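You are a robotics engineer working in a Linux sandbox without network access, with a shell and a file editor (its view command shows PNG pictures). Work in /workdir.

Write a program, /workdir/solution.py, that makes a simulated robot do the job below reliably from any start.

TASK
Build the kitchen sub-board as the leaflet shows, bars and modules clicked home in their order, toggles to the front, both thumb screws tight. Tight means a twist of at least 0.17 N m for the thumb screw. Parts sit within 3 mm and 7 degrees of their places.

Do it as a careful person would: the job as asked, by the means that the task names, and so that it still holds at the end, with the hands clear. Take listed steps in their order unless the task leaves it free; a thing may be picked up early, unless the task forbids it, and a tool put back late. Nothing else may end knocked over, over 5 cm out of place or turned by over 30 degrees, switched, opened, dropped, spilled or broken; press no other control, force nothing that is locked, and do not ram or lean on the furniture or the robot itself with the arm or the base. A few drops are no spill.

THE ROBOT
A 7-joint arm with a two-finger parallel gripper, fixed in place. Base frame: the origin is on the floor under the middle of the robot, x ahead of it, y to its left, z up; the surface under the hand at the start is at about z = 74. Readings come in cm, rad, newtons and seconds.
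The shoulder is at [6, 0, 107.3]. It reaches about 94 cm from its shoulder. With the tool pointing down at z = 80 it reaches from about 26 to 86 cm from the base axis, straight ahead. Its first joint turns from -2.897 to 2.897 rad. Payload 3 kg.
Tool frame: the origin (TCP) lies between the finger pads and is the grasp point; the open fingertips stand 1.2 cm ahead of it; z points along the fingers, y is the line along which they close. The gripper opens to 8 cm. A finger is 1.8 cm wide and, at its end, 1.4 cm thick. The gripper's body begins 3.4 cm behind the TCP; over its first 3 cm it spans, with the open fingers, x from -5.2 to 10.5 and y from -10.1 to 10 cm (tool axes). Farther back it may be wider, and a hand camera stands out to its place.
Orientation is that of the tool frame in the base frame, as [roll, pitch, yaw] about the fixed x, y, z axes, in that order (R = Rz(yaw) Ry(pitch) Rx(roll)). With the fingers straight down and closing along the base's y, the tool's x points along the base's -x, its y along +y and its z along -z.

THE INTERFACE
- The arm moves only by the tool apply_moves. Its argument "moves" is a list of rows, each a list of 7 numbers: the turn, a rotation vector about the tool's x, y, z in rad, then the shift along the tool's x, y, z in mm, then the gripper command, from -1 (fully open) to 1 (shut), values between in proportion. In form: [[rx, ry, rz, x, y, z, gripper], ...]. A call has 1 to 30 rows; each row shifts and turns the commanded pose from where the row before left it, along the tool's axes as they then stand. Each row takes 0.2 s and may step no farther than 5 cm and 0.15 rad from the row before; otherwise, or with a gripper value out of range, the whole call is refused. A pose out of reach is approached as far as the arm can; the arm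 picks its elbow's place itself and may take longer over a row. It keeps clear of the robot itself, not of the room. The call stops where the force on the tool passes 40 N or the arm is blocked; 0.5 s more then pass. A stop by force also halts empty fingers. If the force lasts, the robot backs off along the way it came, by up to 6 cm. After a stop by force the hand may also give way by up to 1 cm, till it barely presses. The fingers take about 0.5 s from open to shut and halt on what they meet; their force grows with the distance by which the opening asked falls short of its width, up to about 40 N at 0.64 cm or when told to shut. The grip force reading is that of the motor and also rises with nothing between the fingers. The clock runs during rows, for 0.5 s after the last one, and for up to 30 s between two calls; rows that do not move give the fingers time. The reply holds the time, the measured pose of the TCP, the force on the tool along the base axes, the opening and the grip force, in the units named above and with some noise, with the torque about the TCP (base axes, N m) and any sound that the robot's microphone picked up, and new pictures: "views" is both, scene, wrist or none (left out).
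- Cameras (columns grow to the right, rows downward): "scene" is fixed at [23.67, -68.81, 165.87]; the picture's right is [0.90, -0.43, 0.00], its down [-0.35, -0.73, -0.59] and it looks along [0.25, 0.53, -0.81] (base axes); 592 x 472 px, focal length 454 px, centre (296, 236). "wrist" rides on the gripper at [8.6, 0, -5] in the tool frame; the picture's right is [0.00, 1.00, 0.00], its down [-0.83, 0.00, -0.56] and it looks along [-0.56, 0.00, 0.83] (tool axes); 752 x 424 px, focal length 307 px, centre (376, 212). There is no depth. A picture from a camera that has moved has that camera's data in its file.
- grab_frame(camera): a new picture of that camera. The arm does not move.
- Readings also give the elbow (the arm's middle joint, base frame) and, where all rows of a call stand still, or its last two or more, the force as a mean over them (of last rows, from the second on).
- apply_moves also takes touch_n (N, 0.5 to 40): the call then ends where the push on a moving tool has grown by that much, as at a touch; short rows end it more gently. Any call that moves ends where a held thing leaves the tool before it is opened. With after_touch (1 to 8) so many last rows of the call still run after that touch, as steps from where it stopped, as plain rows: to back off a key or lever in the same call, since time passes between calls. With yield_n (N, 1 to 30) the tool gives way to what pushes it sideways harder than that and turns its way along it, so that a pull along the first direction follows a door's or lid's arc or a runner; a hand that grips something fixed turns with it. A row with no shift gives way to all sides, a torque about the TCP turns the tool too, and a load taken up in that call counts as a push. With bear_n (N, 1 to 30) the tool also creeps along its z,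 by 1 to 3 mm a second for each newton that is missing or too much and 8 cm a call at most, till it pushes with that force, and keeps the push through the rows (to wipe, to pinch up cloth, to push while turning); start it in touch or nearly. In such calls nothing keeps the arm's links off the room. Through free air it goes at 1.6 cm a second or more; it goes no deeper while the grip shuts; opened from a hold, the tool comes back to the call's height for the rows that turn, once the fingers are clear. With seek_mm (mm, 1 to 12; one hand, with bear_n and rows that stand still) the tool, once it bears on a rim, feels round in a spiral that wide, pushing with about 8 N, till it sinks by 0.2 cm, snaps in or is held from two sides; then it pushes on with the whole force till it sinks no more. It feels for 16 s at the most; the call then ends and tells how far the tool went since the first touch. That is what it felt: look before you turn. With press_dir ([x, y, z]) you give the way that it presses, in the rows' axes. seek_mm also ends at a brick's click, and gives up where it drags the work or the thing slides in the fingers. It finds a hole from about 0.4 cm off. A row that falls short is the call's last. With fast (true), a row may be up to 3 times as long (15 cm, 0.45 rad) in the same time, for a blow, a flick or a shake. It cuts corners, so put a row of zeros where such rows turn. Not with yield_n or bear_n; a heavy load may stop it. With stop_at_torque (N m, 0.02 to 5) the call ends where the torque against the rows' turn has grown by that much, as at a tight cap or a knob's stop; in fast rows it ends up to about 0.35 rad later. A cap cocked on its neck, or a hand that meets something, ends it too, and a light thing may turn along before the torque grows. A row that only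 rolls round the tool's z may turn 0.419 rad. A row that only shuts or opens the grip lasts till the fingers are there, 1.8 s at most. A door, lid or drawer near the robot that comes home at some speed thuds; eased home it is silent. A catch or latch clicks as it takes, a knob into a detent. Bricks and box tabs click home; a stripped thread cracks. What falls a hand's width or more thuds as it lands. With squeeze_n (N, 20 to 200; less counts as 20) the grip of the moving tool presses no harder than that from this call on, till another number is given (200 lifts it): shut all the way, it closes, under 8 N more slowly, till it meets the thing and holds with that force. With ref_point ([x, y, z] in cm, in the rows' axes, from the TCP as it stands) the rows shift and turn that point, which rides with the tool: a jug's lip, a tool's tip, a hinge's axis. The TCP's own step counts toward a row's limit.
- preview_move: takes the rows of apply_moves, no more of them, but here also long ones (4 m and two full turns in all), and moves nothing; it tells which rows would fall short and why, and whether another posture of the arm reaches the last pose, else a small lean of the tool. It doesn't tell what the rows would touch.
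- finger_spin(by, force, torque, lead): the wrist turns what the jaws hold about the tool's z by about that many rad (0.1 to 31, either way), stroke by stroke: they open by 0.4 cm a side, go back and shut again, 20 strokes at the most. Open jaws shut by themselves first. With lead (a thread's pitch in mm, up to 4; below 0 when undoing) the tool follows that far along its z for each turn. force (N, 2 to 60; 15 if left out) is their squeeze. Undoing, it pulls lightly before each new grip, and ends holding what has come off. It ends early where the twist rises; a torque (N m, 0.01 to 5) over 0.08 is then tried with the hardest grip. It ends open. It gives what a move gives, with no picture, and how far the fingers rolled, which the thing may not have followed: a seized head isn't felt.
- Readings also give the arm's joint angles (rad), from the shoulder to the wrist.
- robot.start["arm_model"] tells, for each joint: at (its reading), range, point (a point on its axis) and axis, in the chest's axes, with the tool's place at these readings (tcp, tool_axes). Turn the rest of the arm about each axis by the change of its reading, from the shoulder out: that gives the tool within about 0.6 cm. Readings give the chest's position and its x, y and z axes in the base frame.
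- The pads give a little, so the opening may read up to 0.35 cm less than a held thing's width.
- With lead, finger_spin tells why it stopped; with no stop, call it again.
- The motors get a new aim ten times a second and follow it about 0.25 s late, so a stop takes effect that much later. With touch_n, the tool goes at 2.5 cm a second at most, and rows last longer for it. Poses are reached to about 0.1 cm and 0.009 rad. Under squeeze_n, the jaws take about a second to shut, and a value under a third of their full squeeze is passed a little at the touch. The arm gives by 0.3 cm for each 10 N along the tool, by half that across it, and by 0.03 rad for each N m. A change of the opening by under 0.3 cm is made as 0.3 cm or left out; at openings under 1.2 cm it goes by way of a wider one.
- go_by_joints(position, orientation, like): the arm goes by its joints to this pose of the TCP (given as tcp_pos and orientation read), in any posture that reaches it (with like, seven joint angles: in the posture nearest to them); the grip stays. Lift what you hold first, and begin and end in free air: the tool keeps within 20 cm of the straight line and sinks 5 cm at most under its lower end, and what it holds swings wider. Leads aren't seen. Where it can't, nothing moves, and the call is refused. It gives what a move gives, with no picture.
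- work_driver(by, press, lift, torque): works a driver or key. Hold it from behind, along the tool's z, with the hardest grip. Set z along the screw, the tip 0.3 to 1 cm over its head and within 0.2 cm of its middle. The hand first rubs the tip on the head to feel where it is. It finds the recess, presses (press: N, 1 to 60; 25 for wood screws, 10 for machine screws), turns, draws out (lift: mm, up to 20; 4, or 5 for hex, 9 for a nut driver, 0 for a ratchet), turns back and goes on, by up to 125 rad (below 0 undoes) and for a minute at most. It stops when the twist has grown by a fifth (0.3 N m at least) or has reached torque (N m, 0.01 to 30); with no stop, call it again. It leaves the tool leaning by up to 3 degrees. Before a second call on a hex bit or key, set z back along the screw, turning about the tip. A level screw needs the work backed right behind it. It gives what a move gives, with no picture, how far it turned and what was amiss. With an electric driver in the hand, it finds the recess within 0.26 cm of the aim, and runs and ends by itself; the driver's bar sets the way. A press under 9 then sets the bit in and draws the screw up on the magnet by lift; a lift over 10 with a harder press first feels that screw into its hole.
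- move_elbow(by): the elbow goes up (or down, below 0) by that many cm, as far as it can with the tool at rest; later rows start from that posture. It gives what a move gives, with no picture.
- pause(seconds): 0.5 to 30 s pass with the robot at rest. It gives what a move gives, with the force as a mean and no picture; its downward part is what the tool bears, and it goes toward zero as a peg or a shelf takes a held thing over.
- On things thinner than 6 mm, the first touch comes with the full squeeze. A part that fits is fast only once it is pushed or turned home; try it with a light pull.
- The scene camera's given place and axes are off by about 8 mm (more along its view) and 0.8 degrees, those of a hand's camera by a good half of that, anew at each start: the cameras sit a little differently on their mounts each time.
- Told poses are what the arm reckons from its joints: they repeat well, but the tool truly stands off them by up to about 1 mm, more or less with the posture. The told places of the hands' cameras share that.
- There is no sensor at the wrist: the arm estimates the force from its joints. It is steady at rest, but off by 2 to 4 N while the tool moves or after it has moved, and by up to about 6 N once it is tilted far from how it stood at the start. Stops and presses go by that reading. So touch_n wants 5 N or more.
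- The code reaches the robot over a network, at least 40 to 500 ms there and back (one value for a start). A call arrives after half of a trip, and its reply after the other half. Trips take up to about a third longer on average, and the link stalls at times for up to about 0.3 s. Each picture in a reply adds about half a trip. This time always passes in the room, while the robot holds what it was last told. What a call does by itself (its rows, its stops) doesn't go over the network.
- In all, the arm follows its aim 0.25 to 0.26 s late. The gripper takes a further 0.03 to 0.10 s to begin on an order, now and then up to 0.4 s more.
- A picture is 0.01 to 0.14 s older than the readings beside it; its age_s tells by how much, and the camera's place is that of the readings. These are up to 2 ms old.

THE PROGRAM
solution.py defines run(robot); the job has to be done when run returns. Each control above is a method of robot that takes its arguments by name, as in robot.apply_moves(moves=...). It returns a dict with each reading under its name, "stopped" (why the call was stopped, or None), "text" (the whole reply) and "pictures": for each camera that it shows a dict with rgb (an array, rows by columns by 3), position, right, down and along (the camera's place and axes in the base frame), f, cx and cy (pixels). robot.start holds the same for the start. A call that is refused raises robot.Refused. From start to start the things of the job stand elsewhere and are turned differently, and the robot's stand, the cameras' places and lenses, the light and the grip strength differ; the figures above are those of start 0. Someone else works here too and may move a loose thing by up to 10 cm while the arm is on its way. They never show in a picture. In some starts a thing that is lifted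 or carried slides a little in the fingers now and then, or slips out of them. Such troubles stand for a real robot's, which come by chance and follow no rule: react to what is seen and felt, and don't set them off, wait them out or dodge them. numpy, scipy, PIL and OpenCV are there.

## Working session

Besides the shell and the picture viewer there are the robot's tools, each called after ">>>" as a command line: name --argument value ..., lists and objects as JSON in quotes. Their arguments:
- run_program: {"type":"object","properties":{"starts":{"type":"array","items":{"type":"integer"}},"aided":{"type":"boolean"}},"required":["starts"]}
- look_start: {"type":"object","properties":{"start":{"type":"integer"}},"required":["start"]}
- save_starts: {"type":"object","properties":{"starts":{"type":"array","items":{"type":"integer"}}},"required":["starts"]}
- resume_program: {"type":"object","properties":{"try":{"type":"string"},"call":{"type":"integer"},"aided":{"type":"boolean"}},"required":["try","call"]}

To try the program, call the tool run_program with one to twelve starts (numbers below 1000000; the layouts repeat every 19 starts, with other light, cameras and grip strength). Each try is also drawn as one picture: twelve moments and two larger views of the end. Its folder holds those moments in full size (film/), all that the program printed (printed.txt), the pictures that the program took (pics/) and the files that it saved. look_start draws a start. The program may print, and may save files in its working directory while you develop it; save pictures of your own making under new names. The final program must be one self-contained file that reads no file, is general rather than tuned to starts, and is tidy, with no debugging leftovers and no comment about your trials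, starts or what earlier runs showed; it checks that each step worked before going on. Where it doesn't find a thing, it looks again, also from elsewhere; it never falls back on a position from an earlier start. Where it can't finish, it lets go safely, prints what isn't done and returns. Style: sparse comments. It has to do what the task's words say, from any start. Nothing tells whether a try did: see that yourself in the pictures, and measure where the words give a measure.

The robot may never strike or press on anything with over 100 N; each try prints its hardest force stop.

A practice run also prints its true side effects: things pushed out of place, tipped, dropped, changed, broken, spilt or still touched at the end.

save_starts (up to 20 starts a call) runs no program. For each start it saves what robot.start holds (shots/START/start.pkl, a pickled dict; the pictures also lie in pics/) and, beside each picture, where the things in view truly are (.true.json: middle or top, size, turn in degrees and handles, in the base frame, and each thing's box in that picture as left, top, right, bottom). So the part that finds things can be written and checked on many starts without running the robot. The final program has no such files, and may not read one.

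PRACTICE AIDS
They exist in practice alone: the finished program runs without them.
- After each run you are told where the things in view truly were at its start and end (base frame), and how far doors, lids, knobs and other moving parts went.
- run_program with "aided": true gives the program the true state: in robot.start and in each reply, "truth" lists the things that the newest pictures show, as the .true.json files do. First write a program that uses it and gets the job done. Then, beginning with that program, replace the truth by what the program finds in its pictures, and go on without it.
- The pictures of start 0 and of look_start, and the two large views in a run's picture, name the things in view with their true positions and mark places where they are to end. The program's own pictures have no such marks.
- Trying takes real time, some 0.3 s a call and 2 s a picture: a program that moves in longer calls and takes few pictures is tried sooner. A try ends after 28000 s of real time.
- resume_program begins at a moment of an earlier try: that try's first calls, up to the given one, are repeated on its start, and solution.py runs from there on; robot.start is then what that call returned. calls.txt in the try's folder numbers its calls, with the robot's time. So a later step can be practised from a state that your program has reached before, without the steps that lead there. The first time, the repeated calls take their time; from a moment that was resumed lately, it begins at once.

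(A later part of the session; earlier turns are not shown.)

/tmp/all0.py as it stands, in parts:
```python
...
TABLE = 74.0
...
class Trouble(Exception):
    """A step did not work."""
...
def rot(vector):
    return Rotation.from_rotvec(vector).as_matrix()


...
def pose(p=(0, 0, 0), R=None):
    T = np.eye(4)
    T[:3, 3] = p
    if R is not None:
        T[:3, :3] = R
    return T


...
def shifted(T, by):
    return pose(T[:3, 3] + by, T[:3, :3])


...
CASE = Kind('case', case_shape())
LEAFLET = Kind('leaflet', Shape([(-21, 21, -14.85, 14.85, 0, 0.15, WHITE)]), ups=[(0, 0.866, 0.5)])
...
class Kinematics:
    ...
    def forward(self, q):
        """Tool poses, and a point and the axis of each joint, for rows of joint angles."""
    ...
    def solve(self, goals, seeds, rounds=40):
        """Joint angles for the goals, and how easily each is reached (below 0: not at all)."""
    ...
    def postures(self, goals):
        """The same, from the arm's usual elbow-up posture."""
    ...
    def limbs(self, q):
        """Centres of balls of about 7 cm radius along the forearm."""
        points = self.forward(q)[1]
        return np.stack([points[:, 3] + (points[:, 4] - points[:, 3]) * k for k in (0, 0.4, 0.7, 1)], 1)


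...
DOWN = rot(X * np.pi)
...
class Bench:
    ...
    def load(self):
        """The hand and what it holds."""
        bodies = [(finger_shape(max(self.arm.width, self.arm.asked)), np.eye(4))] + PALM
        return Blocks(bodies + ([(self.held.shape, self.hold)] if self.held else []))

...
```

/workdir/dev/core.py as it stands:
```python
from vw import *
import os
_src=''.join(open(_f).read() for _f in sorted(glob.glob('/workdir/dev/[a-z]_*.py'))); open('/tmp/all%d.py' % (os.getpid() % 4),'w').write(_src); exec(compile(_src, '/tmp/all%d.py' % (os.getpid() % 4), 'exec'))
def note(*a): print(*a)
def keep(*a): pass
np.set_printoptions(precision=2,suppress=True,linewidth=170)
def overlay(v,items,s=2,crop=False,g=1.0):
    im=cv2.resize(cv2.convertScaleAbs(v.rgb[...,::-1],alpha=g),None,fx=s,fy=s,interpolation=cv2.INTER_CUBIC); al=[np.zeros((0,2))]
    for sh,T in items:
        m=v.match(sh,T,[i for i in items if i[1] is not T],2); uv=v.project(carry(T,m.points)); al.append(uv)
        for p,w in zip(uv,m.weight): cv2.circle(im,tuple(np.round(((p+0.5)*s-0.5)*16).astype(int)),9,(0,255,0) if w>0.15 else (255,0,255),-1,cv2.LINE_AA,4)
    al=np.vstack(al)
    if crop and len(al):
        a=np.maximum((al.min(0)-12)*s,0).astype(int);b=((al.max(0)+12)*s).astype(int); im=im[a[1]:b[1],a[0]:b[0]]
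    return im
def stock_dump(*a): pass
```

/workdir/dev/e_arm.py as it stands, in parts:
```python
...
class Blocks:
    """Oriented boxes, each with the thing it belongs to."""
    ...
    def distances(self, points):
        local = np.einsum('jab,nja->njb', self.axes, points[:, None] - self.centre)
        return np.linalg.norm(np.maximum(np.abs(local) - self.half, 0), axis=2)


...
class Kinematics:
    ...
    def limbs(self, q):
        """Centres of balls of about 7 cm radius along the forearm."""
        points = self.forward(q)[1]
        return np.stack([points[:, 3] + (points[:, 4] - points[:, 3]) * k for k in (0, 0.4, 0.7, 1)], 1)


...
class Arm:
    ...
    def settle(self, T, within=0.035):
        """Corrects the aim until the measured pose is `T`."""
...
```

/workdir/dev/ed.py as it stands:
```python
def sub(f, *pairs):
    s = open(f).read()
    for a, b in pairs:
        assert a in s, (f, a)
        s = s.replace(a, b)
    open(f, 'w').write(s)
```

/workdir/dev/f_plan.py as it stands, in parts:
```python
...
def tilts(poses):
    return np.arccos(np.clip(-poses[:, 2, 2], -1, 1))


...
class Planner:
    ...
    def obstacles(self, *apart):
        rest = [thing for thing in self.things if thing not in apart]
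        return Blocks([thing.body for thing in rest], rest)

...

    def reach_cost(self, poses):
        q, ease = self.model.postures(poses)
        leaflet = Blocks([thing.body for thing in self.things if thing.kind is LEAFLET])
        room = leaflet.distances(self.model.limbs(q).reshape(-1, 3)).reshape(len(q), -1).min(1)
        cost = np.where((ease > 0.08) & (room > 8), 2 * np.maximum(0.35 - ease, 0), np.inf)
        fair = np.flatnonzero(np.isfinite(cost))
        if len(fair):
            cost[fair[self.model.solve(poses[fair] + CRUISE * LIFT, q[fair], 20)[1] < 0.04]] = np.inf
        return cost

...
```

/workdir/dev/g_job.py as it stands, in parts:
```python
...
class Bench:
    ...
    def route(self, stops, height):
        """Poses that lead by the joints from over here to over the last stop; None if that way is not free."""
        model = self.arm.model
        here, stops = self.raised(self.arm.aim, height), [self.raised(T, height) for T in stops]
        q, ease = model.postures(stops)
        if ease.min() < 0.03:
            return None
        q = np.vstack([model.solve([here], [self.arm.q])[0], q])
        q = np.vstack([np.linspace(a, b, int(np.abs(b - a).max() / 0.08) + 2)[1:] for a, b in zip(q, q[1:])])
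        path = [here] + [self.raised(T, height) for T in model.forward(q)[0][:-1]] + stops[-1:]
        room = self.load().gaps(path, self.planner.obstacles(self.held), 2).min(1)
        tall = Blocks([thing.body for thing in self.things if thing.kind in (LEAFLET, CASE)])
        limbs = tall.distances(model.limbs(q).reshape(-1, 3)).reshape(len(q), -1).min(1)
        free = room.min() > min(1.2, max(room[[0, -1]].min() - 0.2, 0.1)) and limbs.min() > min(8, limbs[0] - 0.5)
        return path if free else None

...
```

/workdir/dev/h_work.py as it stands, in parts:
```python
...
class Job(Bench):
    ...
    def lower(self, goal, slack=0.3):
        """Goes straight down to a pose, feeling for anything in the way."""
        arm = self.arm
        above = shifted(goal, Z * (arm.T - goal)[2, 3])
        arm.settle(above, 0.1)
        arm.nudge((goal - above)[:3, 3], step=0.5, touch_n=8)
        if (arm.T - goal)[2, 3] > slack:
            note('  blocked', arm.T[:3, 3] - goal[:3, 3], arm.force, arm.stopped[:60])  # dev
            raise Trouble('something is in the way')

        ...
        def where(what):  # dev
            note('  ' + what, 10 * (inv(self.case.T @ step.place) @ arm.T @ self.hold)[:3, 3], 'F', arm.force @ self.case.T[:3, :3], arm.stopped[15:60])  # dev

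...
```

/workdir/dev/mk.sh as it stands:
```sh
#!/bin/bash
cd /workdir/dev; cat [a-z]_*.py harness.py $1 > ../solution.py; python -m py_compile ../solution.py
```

```bash
cd /workdir/dev; export OMP_NUM_THREADS=1 OPENBLAS_NUM_THREADS=1; cat > t16.py <<'E'
from core import *
import pickle
start = pickle.load(open('/workdir/shots/16/start.pkl','rb'))
m = Kinematics(start); print(m.limits.T)
for f in ['026_start35/v0430_grasp','026_start35/v0438_hand','026_start35/v0447_hand','026_start35/v0455_hand']:
    T = pickle.load(open('/workdir/runs/%s.pkl' % f,'rb'))['tool']
    print(f, T[:3,3], T[:3,2], T[:3,0], m.postures(T), m.postures(shifted(T,-10*Z)))
E
python t16.py
```

```text
[[-2.86 -1.73 -2.86  0.1  -2.86 -0.58 -3.65]
 [ 2.86  1.73  2.86  3.04  2.86  3.12  2.08]]
026_start35/v0430_grasp [60.97 14.06 75.84] [ 0.36  0.35 -0.87] [-0.62 -0.61 -0.5 ] (array([[ 0.02,  0.66,  0.31,  2.07,  1.78,  0.08, -2.31]]), array([0.65])) (array([[-0.49,  1.19,  0.78,  2.07,  0.75, -0.41, -1.77]]), array([0.17]))
026_start35/v0438_hand [64.38  8.53 87.67] [ 0.8  -0.34 -0.5 ] [ 0.46 -0.19  0.87] (array([[ 0.33,  0.36, -0.1 ,  2.26, -2.19,  0.65, -0.47]]), array([0.68])) (array([[ 0.4 ,  0.62, -0.15,  2.16, -2.29,  0.72, -0.25]]), array([0.57]))
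026_start35/v0447_hand [66.22  3.51 87.83] [ 0.81 -0.34 -0.49] [ 0.45 -0.19  0.87] (array([[ 0.24,  0.38, -0.12,  2.22, -2.32,  0.61, -0.41]]), array([0.54])) (array([[ 0.33,  0.64, -0.19,  2.13, -2.42,  0.69, -0.19]]), array([0.45]))
026_start35/v0455_hand [71.25  1.77 87.8 ] [ 0.81 -0.34 -0.49] [ 0.45 -0.19  0.87] (array([[ 0.22,  0.49, -0.16,  2.04, -2.32,  0.52, -0.43]]), array([0.54])) (array([[ 0.34,  0.74, -0.26,  1.94, -2.42,  0.57, -0.19]]), array([0.44]))
```

View /workdir/runs/026_start35/film/07_1031s.png

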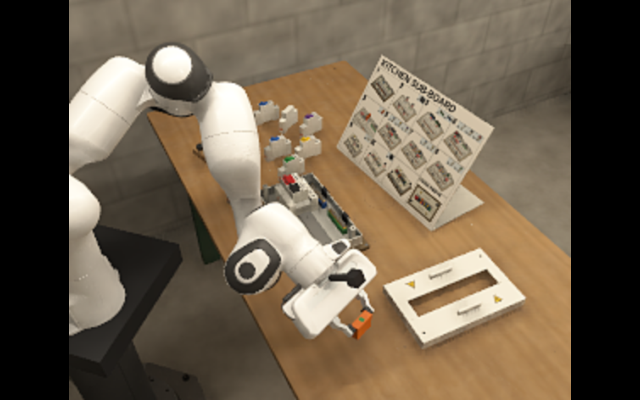

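```bash
cd /workdir/dev; export OMP_NUM_THREADS=1 OPENBLAS_NUM_THREADS=1; cat t9.py; cat > t17.py <<'E'
from core import *
import pickle
start = pickle.load(open('/workdir/shots/16/start.pkl','rb'))
m = Kinematics(start)
q = np.array([[1.21,0.9,-0.8,2.36,0.7,-0.56,-2.66],[1.31,0.98,-0.93,2.4,0.52,-0.51,-2.41]]); T,p,a = m.forward(q); print(T[:,:3,3], p[0], m.limbs(q))
T = pickle.load(open('/workdir/runs/026_start35/v0438_hand.pkl','rb'))['tool']; T[2,3] = 79.48
qq,e = m.solve([T],[[1.18,0.88,-0.77,2.36,0.73,-0.56,-2.72]]); print(qq,e,m.limbs(qq), m.forward(qq)[0][0,:3,3])
for tilt in (15,30,45,60):
  print('tilt',tilt)
  for r in (35,45,55,65,75,85):
    out=[]
    for d in (0,20,45,70,90,135,180):
        R = rot(Z*np.radians(d)) @ rot(-Y*np.radians(tilt))
        P = np.array([pose((6+r,0,76.5), R @ rot(Z*s) @ DOWN) for s in np.arange(8)*np.pi/4])
        q,e = m.postures(P); k = e.argmax(); L = m.limbs(q)[k,-1,2]-TABLE
        out.append('%d:%5.2f %5.2f %2.0f' % ((e>0.08).sum(), q[k,4], q[k,5], L))
    print(r, ' | '.join(out))
E
python t17.py
```

```text
from ds import *
import time
def world(s):
    f = 'cal/W%d.pkl' % s
    if not os.path.exists(f):
        d = survey(s); pl = Plan(d['views'], d['case'] @ pose((-5, 3, 0)), (70, 36), 0.2)
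        pickle.dump(({k: v for k, v in d['start'].items() if k != 'pictures'}, d['case'], pl.spots()), open(f, 'wb'))
    start, case, spots = pickle.load(open(f, 'rb'))
    things = [Thing(CASE, case), Thing(LEAFLET, pickle.load(open('cal/L%d.pkl' % s, 'rb')))] + [Thing(KIND[n], P) for n, P in pickle.load(open('cal/F%d.pkl' % s, 'rb'))]
    P = Planner(Kinematics(start), things); P.spots = spots
    return P, case
def upname(T): u = T[2, :3]; return ('-' if u.sum() < 0 else '') + 'xyz'[np.abs(u).argmax()] + ('' if np.abs(u).max() > 0.95 else '~')
if __name__ == '__main__':
  for s in map(int, sys.argv[1:]):
    P, case = world(s); t = time.time(); out = []
    for kind, place in ((x.kind, x.place) for x in leaflet_steps()):
        thing = min((x for x in P.things if x.kind is kind and not x.fitted), key=lambda x: np.linalg.norm(x.middle - P.model.shoulder)); txt = []
        for k in range(5):
            m = P.direct(thing, case @ place) or P.aside(thing)
            if not m:
                t0 = time.time(); dr = P.drag(thing); txt.append('DRAG %s %.0fs' % (dr and (dr[0][:3, 3] - thing.middle, dr[1]), time.time() - t0))
                if dr: thing.T = shifted(thing.T, dr[1]); continue
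            if m: m.goal = case @ place if m.final else P.resting_place(m, inv(m.grip))
            if m is None: txt.append('NONE'); break
            if not m.final or kind in (SCREW, COVER) and tilts(np.array([m.goal @ m.grip]))[0] > 0.1: txt.append('%s%s>%s %.1f%s %.0f/%.0f' % ('' if m.thing is thing else '[%s]' % m.thing.kind.name[:4], upname(m.source), 'F' if m.final else upname(m.goal), m.width, ('' if m.opening - m.width > 1 else '!') + 'R' * m.rough, *np.degrees(tilts(np.array([m.source, m.goal]) @ m.grip))))
            m.thing.T = m.goal
            if m.final: break
        if s < 0: print(kind.name, m and (place @ m.grip)[:3, 3] - place[:3, 3], m and (place @ m.grip)[:3, 0], m and m.width)
        thing.T = case @ place; thing.fitted = True
        if txt: out.append(kind.name[:2] + kind.name[-3:] + ': ' + ', '.join(txt))
    print(s, ' | '.join(out), '%.0fs' % (time.time() - t), flush=True)
[[64.54  9.32 87.92]
 [64.48  9.18 88.  ]] [[  5.99   0.   107.3 ]
 [  5.99   0.   107.3 ]
 [ 14.73  23.16 126.94]
 [ 21.52  24.42 122.44]
 [ 42.71  13.71  91.15]
 [ 42.71  13.71  91.15]
 [ 56.43  12.56  92.78]] [[[ 21.52  24.42 122.44]
  [ 30.    20.14 109.92]
  [ 36.35  16.92 100.54]
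  [ 42.71  13.71  91.15]]

 [[ 19.84  26.31 120.8 ]
  [ 28.92  20.49 109.38]
  [ 35.73  16.12 100.81]
  [ 42.54  11.76  92.24]]]
[[ 1.16  1.14 -0.74  2.27  0.64 -0.58 -2.44]] [-1.] [[[ 23.56  26.43 115.01]
  [ 31.15  20.47 102.61]
  [ 36.85  16.01  93.32]
  [ 42.55  11.54  84.02]]] [64.32  8.41 79.3 ]
tilt 15
35 7:-0.00 -0.43 20 | 7:-0.19 -0.40 20 | 6: 1.85  0.12 24 | 6: 1.41  0.21 24 | 7: 1.09  0.27 24 | 7: 0.48  0.39 25 | 7: 0.00  0.44 25
45 7:-0.00 -0.22 20 | 7: 0.26 -0.18 21 | 7: 1.22  0.10 23 | 6: 0.95  0.25 24 | 7: 0.74  0.35 24 | 7: 0.34  0.54 25 | 7: 0.00  0.61 25
55 7: 0.00 -0.02 20 | 7: 0.47  0.03 21 | 7: 0.68  0.19 22 | 7: 0.63  0.36 23 | 7: 0.53  0.49 24 | 7: 0.26  0.71 24 | 7: 0.00  0.79 25
65 7: 0.00  0.18 20 | 7: 0.26  0.22 21 | 8: 0.44  0.36 22 | 7: 0.45  0.53 23 | 8: 0.39  0.66 23 | 7: 0.21  0.91 24 | 7: 0.00  1.02 25
75 7: 0.00  0.42 20 | 7: 0.17  0.46 21 | 7: 0.30  0.58 21 | 7: 0.33  0.76 22 | 7: 0.30  0.92 23 | 7: 0.17  1.27 24 | 0: 0.00  1.52 22
85 0: 0.00  0.92 19 | 0: 0.08  0.95 18 | 0: 0.25  1.05 17 | 0: 0.16  1.17 18 | 0: 0.16  1.27 19 | 0: 0.10  1.46 18 | 0: 0.00  1.53 17
tilt 30
35 0:-0.00 -0.58 17 | 0:-0.26 -0.58 17 | 5: 2.10  0.41 25 | 5: 1.56  0.48 25 | 6: 1.17  0.55 25 | 7: 0.49  0.72 25 | 7:-0.00  0.80 25
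45 0:-0.00 -0.58 16 | 0:-0.16 -0.57 16 | 6: 1.86  0.33 24 | 6: 1.33  0.48 24 | 7: 0.99  0.61 24 | 7: 0.42  0.86 25 | 7: 0.00  0.97 25
55 7:-0.00 -0.44 16 | 6: 0.72 -0.42 19 | 6: 1.51  0.28 23 | 6: 1.09  0.51 23 | 7: 0.82  0.69 24 | 7: 0.37  1.03 24 | 7: 0.00  1.18 25
65 7: 0.00 -0.23 16 | 6: 0.89 -0.12 19 | 7: 1.11  0.31 22 | 6: 0.87  0.60 22 | 7: 0.68  0.83 23 | 7: 0.33  1.26 24 | 7: 0.00  1.47 25
75 7: 0.00  0.01 16 | 7: 0.58  0.12 18 | 7: 0.78  0.43 20 | 7: 0.68  0.77 21 | 7: 0.56  1.05 22 | 0: 0.21  1.68 20 | 0: 0.00  1.81 19
85 7: 0.00  0.33 16 | 7: 0.33  0.43 17 | 8: 0.49  0.76 19 | 0: 0.36  1.13 17 | 0: 0.33  1.32 17 | 0: 0.19  1.65 16 | 0: 0.00  1.77 18
tilt 45
35 0:-0.00 -0.58 17 | 4: 2.67  0.73 23 | 5: 2.09  0.73 23 | 6: 1.54  0.76 23 | 6: 1.15  0.83 23 | 7: 0.48  1.03 23 | 7:-0.00  1.13 23
45 0:-0.00 -0.58 13 | 4: 2.67  0.52 23 | 5: 2.01  0.63 23 | 6: 1.45  0.75 23 | 7: 1.06  0.87 23 | 7: 0.45  1.18 23 | 7: 0.00  1.32 23
55 0:-0.00 -0.58 11 | 0:-0.28 -0.58 12 | 6: 1.86  0.54 23 | 6: 1.31  0.75 22 | 7: 0.97  0.94 22 | 8: 0.43  1.36 23 | 7: 0.00  1.57 23
65 0:-0.00 -0.58 11 | 0: 0.46 -0.51 16 | 6: 1.62  0.48 22 | 6: 1.16  0.78 21 | 7: 0.87  1.04 22 | 7: 0.42  1.65 22 | 0: 0.00  2.05 19
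75 7:-0.00 -0.37 11 | 5: 1.18 -0.25 20 | 6: 1.30  0.48 20 | 6: 0.98  0.88 20 | 7: 0.77  1.23 20 | 0: 0.29  1.88 16 | 0: 0.00  2.06 16
85 7: 0.00 -0.07 11 | 6: 0.78  0.14 15 | 7: 0.92  0.62 17 | 0: 0.61  1.13 15 | 0: 0.52  1.40 15 | 0: 0.28  1.83 15 | 0: 0.00  1.99 18
tilt 60
35 0:-0.00 -0.58 16 | 4: 2.59  1.14 20 | 5: 2.00  1.04 20 | 6: 1.47  1.03 20 | 6: 1.10  1.09 20 | 7: 0.47  1.32 20 | 7:-0.00  1.44 20
45 0:-0.00 -0.58 13 | 4: 2.63  0.94 20 | 5: 2.02  0.95 20 | 6: 1.46  1.02 20 | 6: 1.09  1.14 20 | 7: 0.48  1.48 20 | 7:-0.00  1.66 20
55 0:-0.00 -0.58  9 | 0:-0.46 -0.58  7 | 5: 1.98  0.85 20 | 6: 1.42  1.01 20 | 7: 1.06  1.19 20 | 8: 0.49  1.69 20 | 7: 0.00  2.00 20
65 0:-0.00 -0.58  6 | 0:-0.46 -0.58  6 | 6: 1.87  0.75 20 | 6: 1.33  1.01 19 | 7: 1.01  1.27 19 | 0: 0.42  2.08 14 | 0: 0.00  2.31 13
75 0:-0.00 -0.58  5 | 7:-0.04 -0.45 10 | 6: 1.67  0.67 18 | 6: 1.21  1.05 18 | 7: 0.94  1.45 17 | 0: 0.38  2.07 12 | 0: 0.00  2.28 15
85 7:-0.00 -0.38  5 | 5: 1.40  0.03 17 | 7: 1.33  0.67 16 | 0: 0.91  1.19 11 | 0: 0.74  1.50 11 | 0: 0.39  1.99 13 | 0: 0.00  2.20 18
```

```bash
cd /workdir/dev; export OMP_NUM_THREADS=1 OPENBLAS_NUM_THREADS=1; cat ed.py; python - <<'E'
from ed import sub
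sub('f_plan.py', ('''    def reach_cost(self, poses):
        q, ease = self.model.postures(poses)
        leaflet = Blocks([thing.body for thing in self.things if thing.kind is LEAFLET])
        room = leaflet.distances(self.model.limbs(q).reshape(-1, 3)).reshape(len(q), -1).min(1)
        cost = np.where((ease > 0.08) & (room > 8), 2 * np.maximum(0.35 - ease, 0), np.inf)
''', '''    def forearm_room(self, q):
        """The gap that the forearm keeps at these joint angles."""
        limbs = self.model.limbs(q)
        room = self.obstacles().distances(limbs.reshape(-1, 3)).reshape(len(q), -1).min(1)
        return np.minimum(room, limbs[..., 2].min(1) - TABLE - 5) - 7

    def reach_cost(self, poses):
        """Joints near their limits cost more, and so does a wrist that is straight or rolled far, since it may flip."""
        q, ease = self.model.postures(poses)
        roll, bend = np.abs(q[:, 4]), q[:, 5]
        cost = 2 * np.maximum(0.35 - ease, 0) + 3 * np.maximum(0.5 - bend, 0) + 2 * np.maximum(roll - 1.1, 0)
        cost[(ease < 0.08) | (roll > 2.15) | (self.forearm_room(q) < 1)] = np.inf
'''))
sub('g_job.py', ('''        tall = Blocks([thing.body for thing in self.things if thing.kind in (LEAFLET, CASE)])
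        limbs = tall.distances(model.limbs(q).reshape(-1, 3)).reshape(len(q), -1).min(1)
        free = room.min() > min(1.2, max(room[[0, -1]].min() - 0.2, 0.1)) and limbs.min() > min(8, limbs[0] - 0.5)
''', '''        forearm = self.planner.forearm_room(q)
        free = room.min() > min(1.2, max(room[[0, -1]].min() - 0.2, 0.1)) and forearm.min() > min(1, forearm[0] - 0.5)
'''))
sub('h_work.py', ('''        above = shifted(goal, Z * (arm.T - goal)[2, 3])
        arm.settle(above, 0.1)
''', '''        above = shifted(goal, Z * (arm.T - goal)[2, 3])
        if self.planner.forearm_room(arm.model.solve([goal], [arm.q])[0])[0] < 0:
            raise Trouble('the forearm would not keep clear')
        arm.settle(above, 0.1)
'''))
sub('e_arm.py', ('Centres of balls of about 7 cm radius along the forearm.', 'Points along the forearm.'))
sub('t9.py', ("*np.degrees(tilts(np.array([m.source, m.goal]) @ m.grip))))", "*np.degrees(tilts(np.array([m.source, m.goal]) @ m.grip))) + ' q%s' % np.round(P.model.postures(np.array([m.source, m.goal]) @ m.grip)[0][:, 4:6].ravel(), 1))"))
E
(python t9.py 0 1 2 3 4 5 6 7 8 9 > /tmp/a.txt 2>&1 &  python t9.py 10 11 12 13 14 15 16 17 18 > /tmp/b.txt 2>&1; wait); cat /tmp/a.txt /tmp/b.txt | sed -E 's/ +/ /g; s/\[ /[/g; s/ \]/]/g'
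```

```text
def sub(f, *pairs):
    s = open(f).read()
    for a, b in pairs:
        assert a in s, (f, a)
        s = s.replace(a, b)
    open(f, 'w').write(s)
0 nebar: -y>x 2.4 30/60 q[0.6 0.8 -0.8 1.3], x>z 1.4 60/30 q[0.2 1.9 1. 0.6] | eabar: -y>x 2.4 30/60 q[1. 0.6 -1.1 1.1], x>z 1.4 60/30 q[-0. 1.8 1.1 0.5] | suier: x>z 1.8 45/45 q[-1.4 0.8 1. 0.9] | sudge: x>x 4.5 0/0 q[0. 0.7 -0. 0.5], x>z 4.5 30/60 q[0. 1.4 -0.9 1.3] | blule: x>z 4.5 45/45 q[-0.6 1.3 1. 0.9] | cover: z>F 0.7 15/15 q[-0.4 0.6 0.5 0.5] | threw: z>F 2.4 15/15 q[0. 0.5 -0.6 0.4] | threw: z>F 2.4 15/15 q[-0.2 0.5 0.3 0.8] 26s
1 satch: x>z 4.5 30/60 q[1.1 0.4 1.1 1.2] | suier: x>z 1.8 30/60 q[-0.2 1.4 1.1 1.2] | sudge: x>x 4.5 15/15 q[0.1 0.5 -0.4 0.6], x>z 4.5 30/60 q[1.1 0.5 -0.8 1.3] | threw: z>F 2.4 15/15 q[-0.5 0.5 -0.4 0.6] 9s
2 suier: x>x 2.5 0/0 q[-0. 0.8 0. 0.7], x>z 1.8 45/45 q[-0.8 1.1 0.9 1.] | sudge: x>x 4.5 15/15 q[0.3 0.6 -0.3 0.8], x>z 4.5 30/60 q[0.9 0.6 -1. 1.3] | threw: z>F 2.4 15/15 q[0.2 0.7 0.5 0.5] 11s
3 eabar: y>x 2.4 30/60 q[0.8 0.7 0.9 1.3], x>z 1.4 60/30 q[-0.1 1.9 1. 0.6] | satch: x>z 4.5 30/60 q[-0. 1.3 -1.1 1.2] | suier: x>x 2.5 0/0 q[0. 0.7 0. 0.6], x>z 1.8 45/45 q[-0.8 1.1 1. 0.9] | sudge: x>x 4.5 15/15 q[-0.6 0.4 0. 1.], x>z 4.5 30/60 q[0. 1.5 -0.9 1.4] | blule: x>x 6.6R 34/34 q[-0.7 1. 1.1 0.6], x>z 4.5 30/60 q[-1.3 0.2 -1.1 1.2] | threw: z>F 2.4 15/15 q[-0.4 0.5 -0.5 0.5] | threw: z>F 2.4 15/15 q[0.4 0.6 -0.5 0.5] 14s
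4 nebar: -y>x 2.4 30/60 q[0.4 1. -0.9 1.3], x>z 1.4 60/30 q[0.1 2. 1. 0.6] | suier: x>x 1.8 0/0 q[0. 0.2 0. 0.5], x>z 1.8 45/45 q[-0.5 1.3 1.1 0.8] | sudge: x>x 3.6 15/15 q[-0. 0.7 -0. 0.7], x>z 4.5 30/60 q[0.7 0.7 0.9 1.3] | blule: z>z 1.7 15/15 q[-0.1 0.8 0.4 0.5] 11s
5 grmet: z>z 1.0 30/30 q[-0.4 0.7 0. 1.1] | suier: x>z 1.8 30/60 q[0.8 0.6 -1. 1.3] | sudge: x>z 4.5 55/35 q[-1.5 0.9 0.9 0.7] | 16ker: z>z 1.7 15/15 q[-0.2 0.9 0.2 1.3] | blule: x>z 4.5 30/60 q[0.9 0.3 -1.1 1.2] | threw: z>F 2.4 15/15 q[-0.4 0.6 -0.4 0.6] 8s
6 suier: x>x 1.8 15/15 q[-0.1 0.5 -0.5 0.5], x>z 1.8 45/45 q[1.1 0.8 1.1 0.8] | sudge: -x>z 4.5 30/60 q[0.8 0.7 -0.9 1.4] | threw: z>F 2.4 15/15 q[0.2 0.6 -0.4 0.6] | threw: z>F 2.4 15/15 q[0.4 0.6 -0.4 0.6] 8s
7 nebar: -y>x 2.4 30/60 q[0.9 0.6 -1. 1.2], x>z 1.4 60/30 q[0. 1.8 1. 0.6] | suier: x>z 1.8 45/45 q[-1.8 0.7 1. 0.9] | sudge: x>x 3.6 30/30 q[-0.8 0.7 -0.2 1.5], -x>z 4.5 30/60 q[-0.9 0.5 -1.1 1.2] | blule: x>z 4.5 30/60 q[-0.7 -0. -1.1 1.2] | threw: z>F 2.4 15/15 q[0.4 0.6 -0.4 0.6] 9s
8 nebar: -y>x 2.4 30/60 q[0.5 0.8 -1.1 1.2], x>z 1.4 60/30 q[-0. 1.9 0.9 0.6] | match: x>x 4.5 15/15 q[-0.5 0.5 -0.6 0.4], x>z 4.5 45/45 q[1.1 0.9 1.1 0.9] | suier: x>z 1.8 30/60 q[-0.9 0.4 1.1 1.2] | sudge: x>x 4.5 30/30 q[-0.1 0.7 -0.8 0.7], x>z 4.5 30/60 q[1. 0.6 -0.9 1.2] | threw: z>F 2.4 15/15 q[0.3 0.6 -0.5 0.5] 11s
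9 eabar: -y>x 2.4 30/60 q[0.7 0.8 -0.8 1.5], x>z 1.4 45/45 q[0.2 1.8 -1. 0.9] | suier: x>x 1.8 15/15 q[-0.1 0.6 -0.4 0.6], x>z 1.8 45/45 q[1. 0.9 1.1 0.9] | sudge: -x>z 4.5 30/60 q[-0.6 0.7 -1. 1.3] | 16ker: z>z 1.7 30/30 q[-0.3 0.5 0.8 0.5] | blule: z>z 1.7 15/15 q[-0.1 0.8 -0.2 1.2] 8s
10 suier: x>z 1.8 45/45 q[0.5 1.4 0.8 1.2] | sudge: x>x 3.6 0/0 q[0. 0.7 -0. 0.7], x>z 4.5 30/60 q[0.7 0.8 -0.9 1.4] | blule: x>x 4.5 30/30 q[0. 0.5 0.6 0.9], x>z 4.5 45/45 q[-1. 0.9 1. 0.9] | threw: z>F 2.4 15/15 q[0.1 0.7 -0.4 0.6] 23s
11 suier: x>z 1.8 30/60 q[-0.3 -0.1 -1.1 1.2] | sudge: x>z 4.5 55/35 q[-0.6 1.8 0.9 0.7] | 32ker: z>z 1.7 15/15 q[-0.2 0.9 -0.2 0.5] | 16ker: z>z 1.7 15/15 q[-0.2 0.8 -0.2 1.2] | blule: z>z 1.7 15/15 q[-0.2 0.8 -0.4 0.5] 7s
12 nebar: y>x 2.4 30/60 q[0.4 1.2 1. 1.3], -x>z 1.4 45/45 q[-0. 1.9 -0.9 1.] | suier: x>x 2.5 15/15 q[0.1 0.8 0.5 0.5], x>z 1.8 30/60 q[0.1 1.5 -1.1 1.2] | sudge: -x>z 4.5 30/60 q[0. -0.5 -1.1 1.2] | 32ker: z>z 1.7 30/30 q[-0.3 0.4 0.8 0.7] | 16ker: z>z 1.7 15/15 q[-0.1 0.8 -0. 1.1] | 16ker: z>z 1.7 30/30 q[-0.5 0.7 0.8 0.7] | blule: z>z 1.7 15/15 q[-0.2 0.8 -0. 1.2] | cover: DRAG (array([-3.6 , -0.02, 1.94]), array([-3., 0., 0.])) 13s | threw: x~>x~ 2.4R 17/17 q[-0.6 0.2 0.5 0.5], x~>F 2.4 28/30 q[-0.1 1.4 0.9 0.7] 25s
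13 grmet: z>z 2.9 30/30 q[0.1 0.7 0. 1.1] | eabar: y>x 2.4 30/60 q[1.1 0.5 0.9 1.3], x>z 1.4 60/30 q[-0.1 1.7 1. 0.6] | suier: x>z 1.8 45/45 q[0.5 1.5 1. 0.9] | sudge: x>z 4.5 55/35 q[-0.8 1.4 1.1 0.5] | blule: x>z 4.5 30/60 q[0.7 0.7 1.1 1.2] | threw: z>F 2.4 15/15 q[0.4 0.5 -0.5 0.5] | threw: z>F 2.4 15/15 q[-0.4 0.6 0.4 0.7] 12s
14 match: x>x 4.5 15/15 q[-0.3 0.7 0.2 1.1], x>z 4.5 30/60 q[-0.8 0.5 -1.1 1.2] | suier: x>z 1.8 30/60 q[0.7 0.4 -1.1 1.1] | sudge: -x>z 4.5 30/60 q[-1.1 0.3 1. 1.3] | 16ker: z>z 1.7 30/30 q[-0.1 0.5 -0.4 1.3] | blule: x>z 4.5 30/60 q[1. 0.3 -1.1 1.2] | threw: z>F 2.4 15/15 q[0.2 0.8 -0.4 0.6] 8s
15 suier: x>z 1.8 30/60 q[-1.4 0.1 -1.1 1.2] | sudge: x>x 4.5 15/15 q[-0.3 1. -0. 1.], x>z 4.5 30/60 q[-0. 1.5 -1.1 1.2] | blule: x>x 6.1 0/0 q[-0. 0.9 0. 0.6], x>z 4.5 30/60 q[0.6 1. -1.1 1.2] | threw: z>F 2.4 15/15 q[-0. 0.7 0.5 0.5] | threw: -z>x 0.4 60/30 q[0.7 1.5 1.1 0.5], x>F 2.4 55/35 q[-0.7 1.5 0.6 1.2] 10s
16 eabar: -y>x 2.4 30/60 q[0.3 1. -0.9 1.3], x>z 1.4 60/30 q[0.1 2. 1. 0.6] | satch: x>z 4.5 30/60 q[-0.1 -0.3 1. 1.3] | suier: x>x 2.5 15/15 q[0.1 1.3 -0.1 0.8], x>z 1.8 45/45 q[0.8 1.1 1.1 0.9] | sudge: x>x 4.5 0/0 q[0. 0.1 0. 0.4], x>z 4.5 30/60 q[1. 0.6 0.9 1.3] | 32ker: z>z 1.7 15/15 q[-0.1 0.6 0. 1.2] | threw: z>F 2.4 15/15 q[-0.1 0.8 -0.4 0.6] 11s
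17 nebar: y>y 2.4 15/15 q[0.2 0.4 0. 0.7], y>x 2.4 30/60 q[0. 1.1 1.1 1.2], x>z 1.4 60/30 q[0.1 1.9 1.1 0.5] | suier: x>z 1.8 30/60 q[-0.2 1.5 -1.1 1.2] | sudge: x>x 4.5 0/0 q[-0. 0.7 0. 0.5], x>z 4.5 30/60 q[0.2 1.3 1. 1.3] | threw: z>F 2.4 15/15 q[-0. 0.7 -0.5 0.5] 12s
18 suier: x>x 1.8 30/30 q[-0. 0.7 -0.5 1.], x>z 1.8 30/60 q[1. 0.5 1.1 1.2] | sudge: x>z 4.5 30/60 q[-0.7 0.8 -1. 1.3] | blule: x>x 6.1 0/0 q[-0. 1. 0. 0.6], x>z 4.5 45/45 q[-0.8 1.1 0.9 1.] | threw: z>F 2.4 15/15 q[-0. 0.5 -0.6 0.5] | threw: -z>x 0.4 60/30 q[-0.9 1.2 1.1 0.5], x>F 2.4 55/35 q[-0.7 1.5 0.6 1.1] 7s
```

```bash
cd /workdir/dev; export OMP_NUM_THREADS=1 OPENBLAS_NUM_THREADS=1; python - <<'E'
from ed import sub
sub('f_plan.py', ("3 * np.maximum(0.5 - bend, 0)", "3 * np.maximum(0.25 - bend, 0)"), ("(ease < 0.08) | (roll > 2.15) |", "(ease < 0.08) | (roll > 2.15) | (bend < -0.4) |"))
E
(python t9.py 0 1 2 3 4 5 6 7 8 9 > /tmp/a.txt 2>&1 &  python t9.py 10 11 12 13 14 15 16 17 18 > /tmp/b.txt 2>&1; wait); cat /tmp/a.txt /tmp/b.txt | sed -E 's/ +/ /g; s/\[ /[/g; s/ \]/]/g; s/q\[([^ ]+ [^ ]+) [^]]*\]/q\1/g'
```

```text
0 nebar: -y>x 2.4 30/60 q0.6 0.8, x>z 1.4 60/30 q0.2 1.9 | eabar: -y>x 2.4 30/60 q1. 0.6, x>z 1.4 60/30 q-0. 1.8 | suier: x>z 1.8 45/45 q-1.4 0.8 | sudge: x>x 4.5 0/0 q0. 0.7, x>z 4.5 30/60 q0. 1.2 | blule: x>z 4.5 45/45 q-0.6 1.3 | threw: z>F 2.4 15/15 q-0.6 0.4 24s
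1 satch: x>z 4.5 30/60 q1.1 0.4 | suier: x>z 1.8 30/60 q-0.2 1.4 | sudge: x>x 4.5 15/15 q0.1 0.5, x>z 4.5 30/60 q0.9 0.6 5s
2 suier: x>x 2.5 0/0 q-0. 0.8, x>z 1.8 45/45 q-0.8 1.1 | sudge: x>x 4.5 0/0 q-0. 0.3, x>z 4.5 30/60 q0.9 0.6 5s
3 eabar: y>x 2.4 30/60 q0.8 0.7, x>z 1.4 60/30 q-0.1 1.9 | satch: x>z 4.5 30/60 q-0. 1.3 | suier: x>x 2.5 0/0 q0. 0.7, x>z 1.8 45/45 q-0.8 1.1 | sudge: x>x 4.5 15/15 q-0.6 0.4, x>z 4.5 30/60 q0. 1.5 | blule: x>x 6.6R 34/34 q-0.7 1., x>z 4.5 30/60 q-1.3 0.2 8s
4 nebar: -y>x 2.4 30/60 q0.4 1., x>z 1.4 60/30 q0.1 2. | suier: x>x 1.8 0/0 q0. 0.2, x>z 1.8 45/45 q0.5 1.2 | sudge: x>x 3.6 15/15 q-0. 0.7, x>z 4.5 30/60 q0.7 0.7 | blule: z>z 1.7 15/15 q-0.1 0.8 7s
5 grmet: z>z 1.0 30/30 q-0.4 0.7 | suier: x>z 1.8 30/60 q0.8 0.6 | sudge: x>z 4.5 55/35 q-1.5 0.9 | 16ker: z>z 1.7 15/15 q-0.2 0.9 | blule: x>z 4.5 30/60 q0.9 0.3 5s
6 suier: x>x 1.8 15/15 q-0.1 0.5, x>z 1.8 45/45 q1.1 0.8 | sudge: -x>z 4.5 30/60 q0.8 0.7 4s
7 nebar: -y>x 2.4 30/60 q0.9 0.6, x>z 1.4 60/30 q0. 1.8 | suier: x>z 1.8 45/45 q-1.8 0.7 | sudge: x>x 3.6 0/0 q0. 0.2, x>z 4.5 55/35 q-1. 1.1 | blule: x>z 4.5 30/60 q-0.7 -0. 6s
8 nebar: -y>x 2.4 30/60 q0.5 0.8, x>z 1.4 60/30 q-0. 1.9 | match: x>x 6.1 15/15 q-0.1 -0.1, x>z 4.5 45/45 q-0.9 1. | suier: x>z 1.8 30/60 q-0.9 0.4 | sudge: x>x 4.5 15/15 q-0.1 0.4, x>z 4.5 30/60 q1. 0.6 7s
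9 eabar: -y>x 2.4 30/60 q0.7 0.8, x>z 1.4 45/45 q0.2 1.8 | suier: x>x 1.8 0/0 q-0. 0.3, x>z 1.8 30/60 q1.1 0.4 | sudge: -x>z 4.5 30/60 q-0.6 0.7 | 16ker: z>z 1.7 30/30 q-0.3 0.5 | blule: z>z 1.7 15/15 q-0.1 0.8 7s
10 suier: x>z 1.8 45/45 q0.5 1.4 | sudge: x>x 3.6 0/0 q0. 0.7, x>z 4.5 30/60 q0.7 0.8 | blule: x>x 4.5 35/35 q0. 0.3, x>z 4.5 30/60 q0.6 1. 19s
11 suier: x>z 1.8 30/60 q-0.3 -0.1 | sudge: x>z 4.5 55/35 q-0.6 1.8 | 32ker: z>z 1.7 15/15 q-0.2 0.9 | 16ker: z>z 1.7 15/15 q-0.2 0.8 | blule: z>z 1.7 15/15 q-0.2 0.8 5s
12 nebar: y>x 2.4 30/60 q0.4 1.2, -x>z 1.4 45/45 q-0. 1.9 | suier: x>x 2.5 15/15 q0.1 0.8, x>z 1.8 45/45 q0.6 1.4 | sudge: x>x 3.6 0/0 q0. 0.4, x>z 4.5 30/60 q0.4 1.2 | 32ker: z>z 1.7 30/30 q-0.3 0.4 | 16ker: z>z 1.7 15/15 q-0.1 0.8 | 16ker: z>z 1.7 30/30 q-0.5 0.7 | blule: z>z 1.7 15/15 q-0.2 0.8 | cover: DRAG (array([-3.6 , -0.02, 1.94]), array([-3., 0., 0.])) 13s | threw: x~>x~ 2.4R 17/17 q-0.6 0.2, x~>F 2.4 28/30 q0.1 1.4 25s
13 grmet: z>z 2.9 30/30 q0.1 0.7 | eabar: y>x 2.4 30/60 q1.1 0.5, x>z 1.4 60/30 q-0.1 1.7 | suier: x>z 1.8 45/45 q0.5 1.5 | sudge: x>z 4.5 55/35 q-0.8 1.4 | blule: x>z 4.5 30/60 q0.7 0.7 6s
14 match: x>x 4.5 0/0 q-0. 0.4, x>z 4.5 30/60 q-0.8 0.2 | suier: x>z 1.8 30/60 q0.7 0.4 | sudge: x>z 4.5 30/60 q-1.1 0.3 | 16ker: z>z 1.7 30/30 q-0.1 0.4 | blule: x>z 4.5 30/60 q1. 0.3 6s
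15 suier: x>z 1.8 30/60 q-1.4 0.1 | sudge: x>x 4.5 15/15 q-0.3 1., x>z 4.5 30/60 q-0. 1.5 | blule: x>x 6.1 0/0 q-0. 0.9, x>z 4.5 30/60 q0.6 1. | threw: -z>x 0.4 60/30 q0.7 1.5, x>F 2.4 55/35 q-0.6 1.5 7s
16 eabar: -y>x 2.4 30/60 q0.3 1., x>z 1.4 60/30 q0.1 2. | satch: x>z 4.5 30/60 q-0.1 -0.3 | suier: x>x 2.5 15/15 q0.1 1.3, x>z 1.8 45/45 q0.8 1.1 | sudge: x>x 4.5 0/0 q0. 0.1, x>z 4.5 30/60 q1. 0.6 | 32ker: z>z 1.7 15/15 q-0.1 0.6 8s
17 nebar: y>y 2.4 15/15 q0.2 0.4, y>x 2.4 30/60 q0. 1.1, x>z 1.4 60/30 q0.1 1.9 | suier: x>z 1.8 30/60 q-0.2 1.5 | sudge: x>x 4.5 0/0 q-0. 0.7, x>z 4.5 30/60 q0.3 1. 8s
18 suier: x>x 1.8 30/30 q-0. 0.7, x>z 1.8 30/60 q1. 0.5 | sudge: x>z 4.5 30/60 q-0.7 0.8 | blule: x>x 6.1 0/0 q-0. 1., x>z 4.5 45/45 q-0.8 1.1 | threw: z>F 2.4 15/15 q0.2 0.5 | threw: -z>x 0.4 60/30 q-0.9 1.2, x>F 2.4 55/35 q-0.7 1.5 7s
```

```bash
cd /workdir/dev; ./mk.sh x4.py
```

```text
(no output)
```

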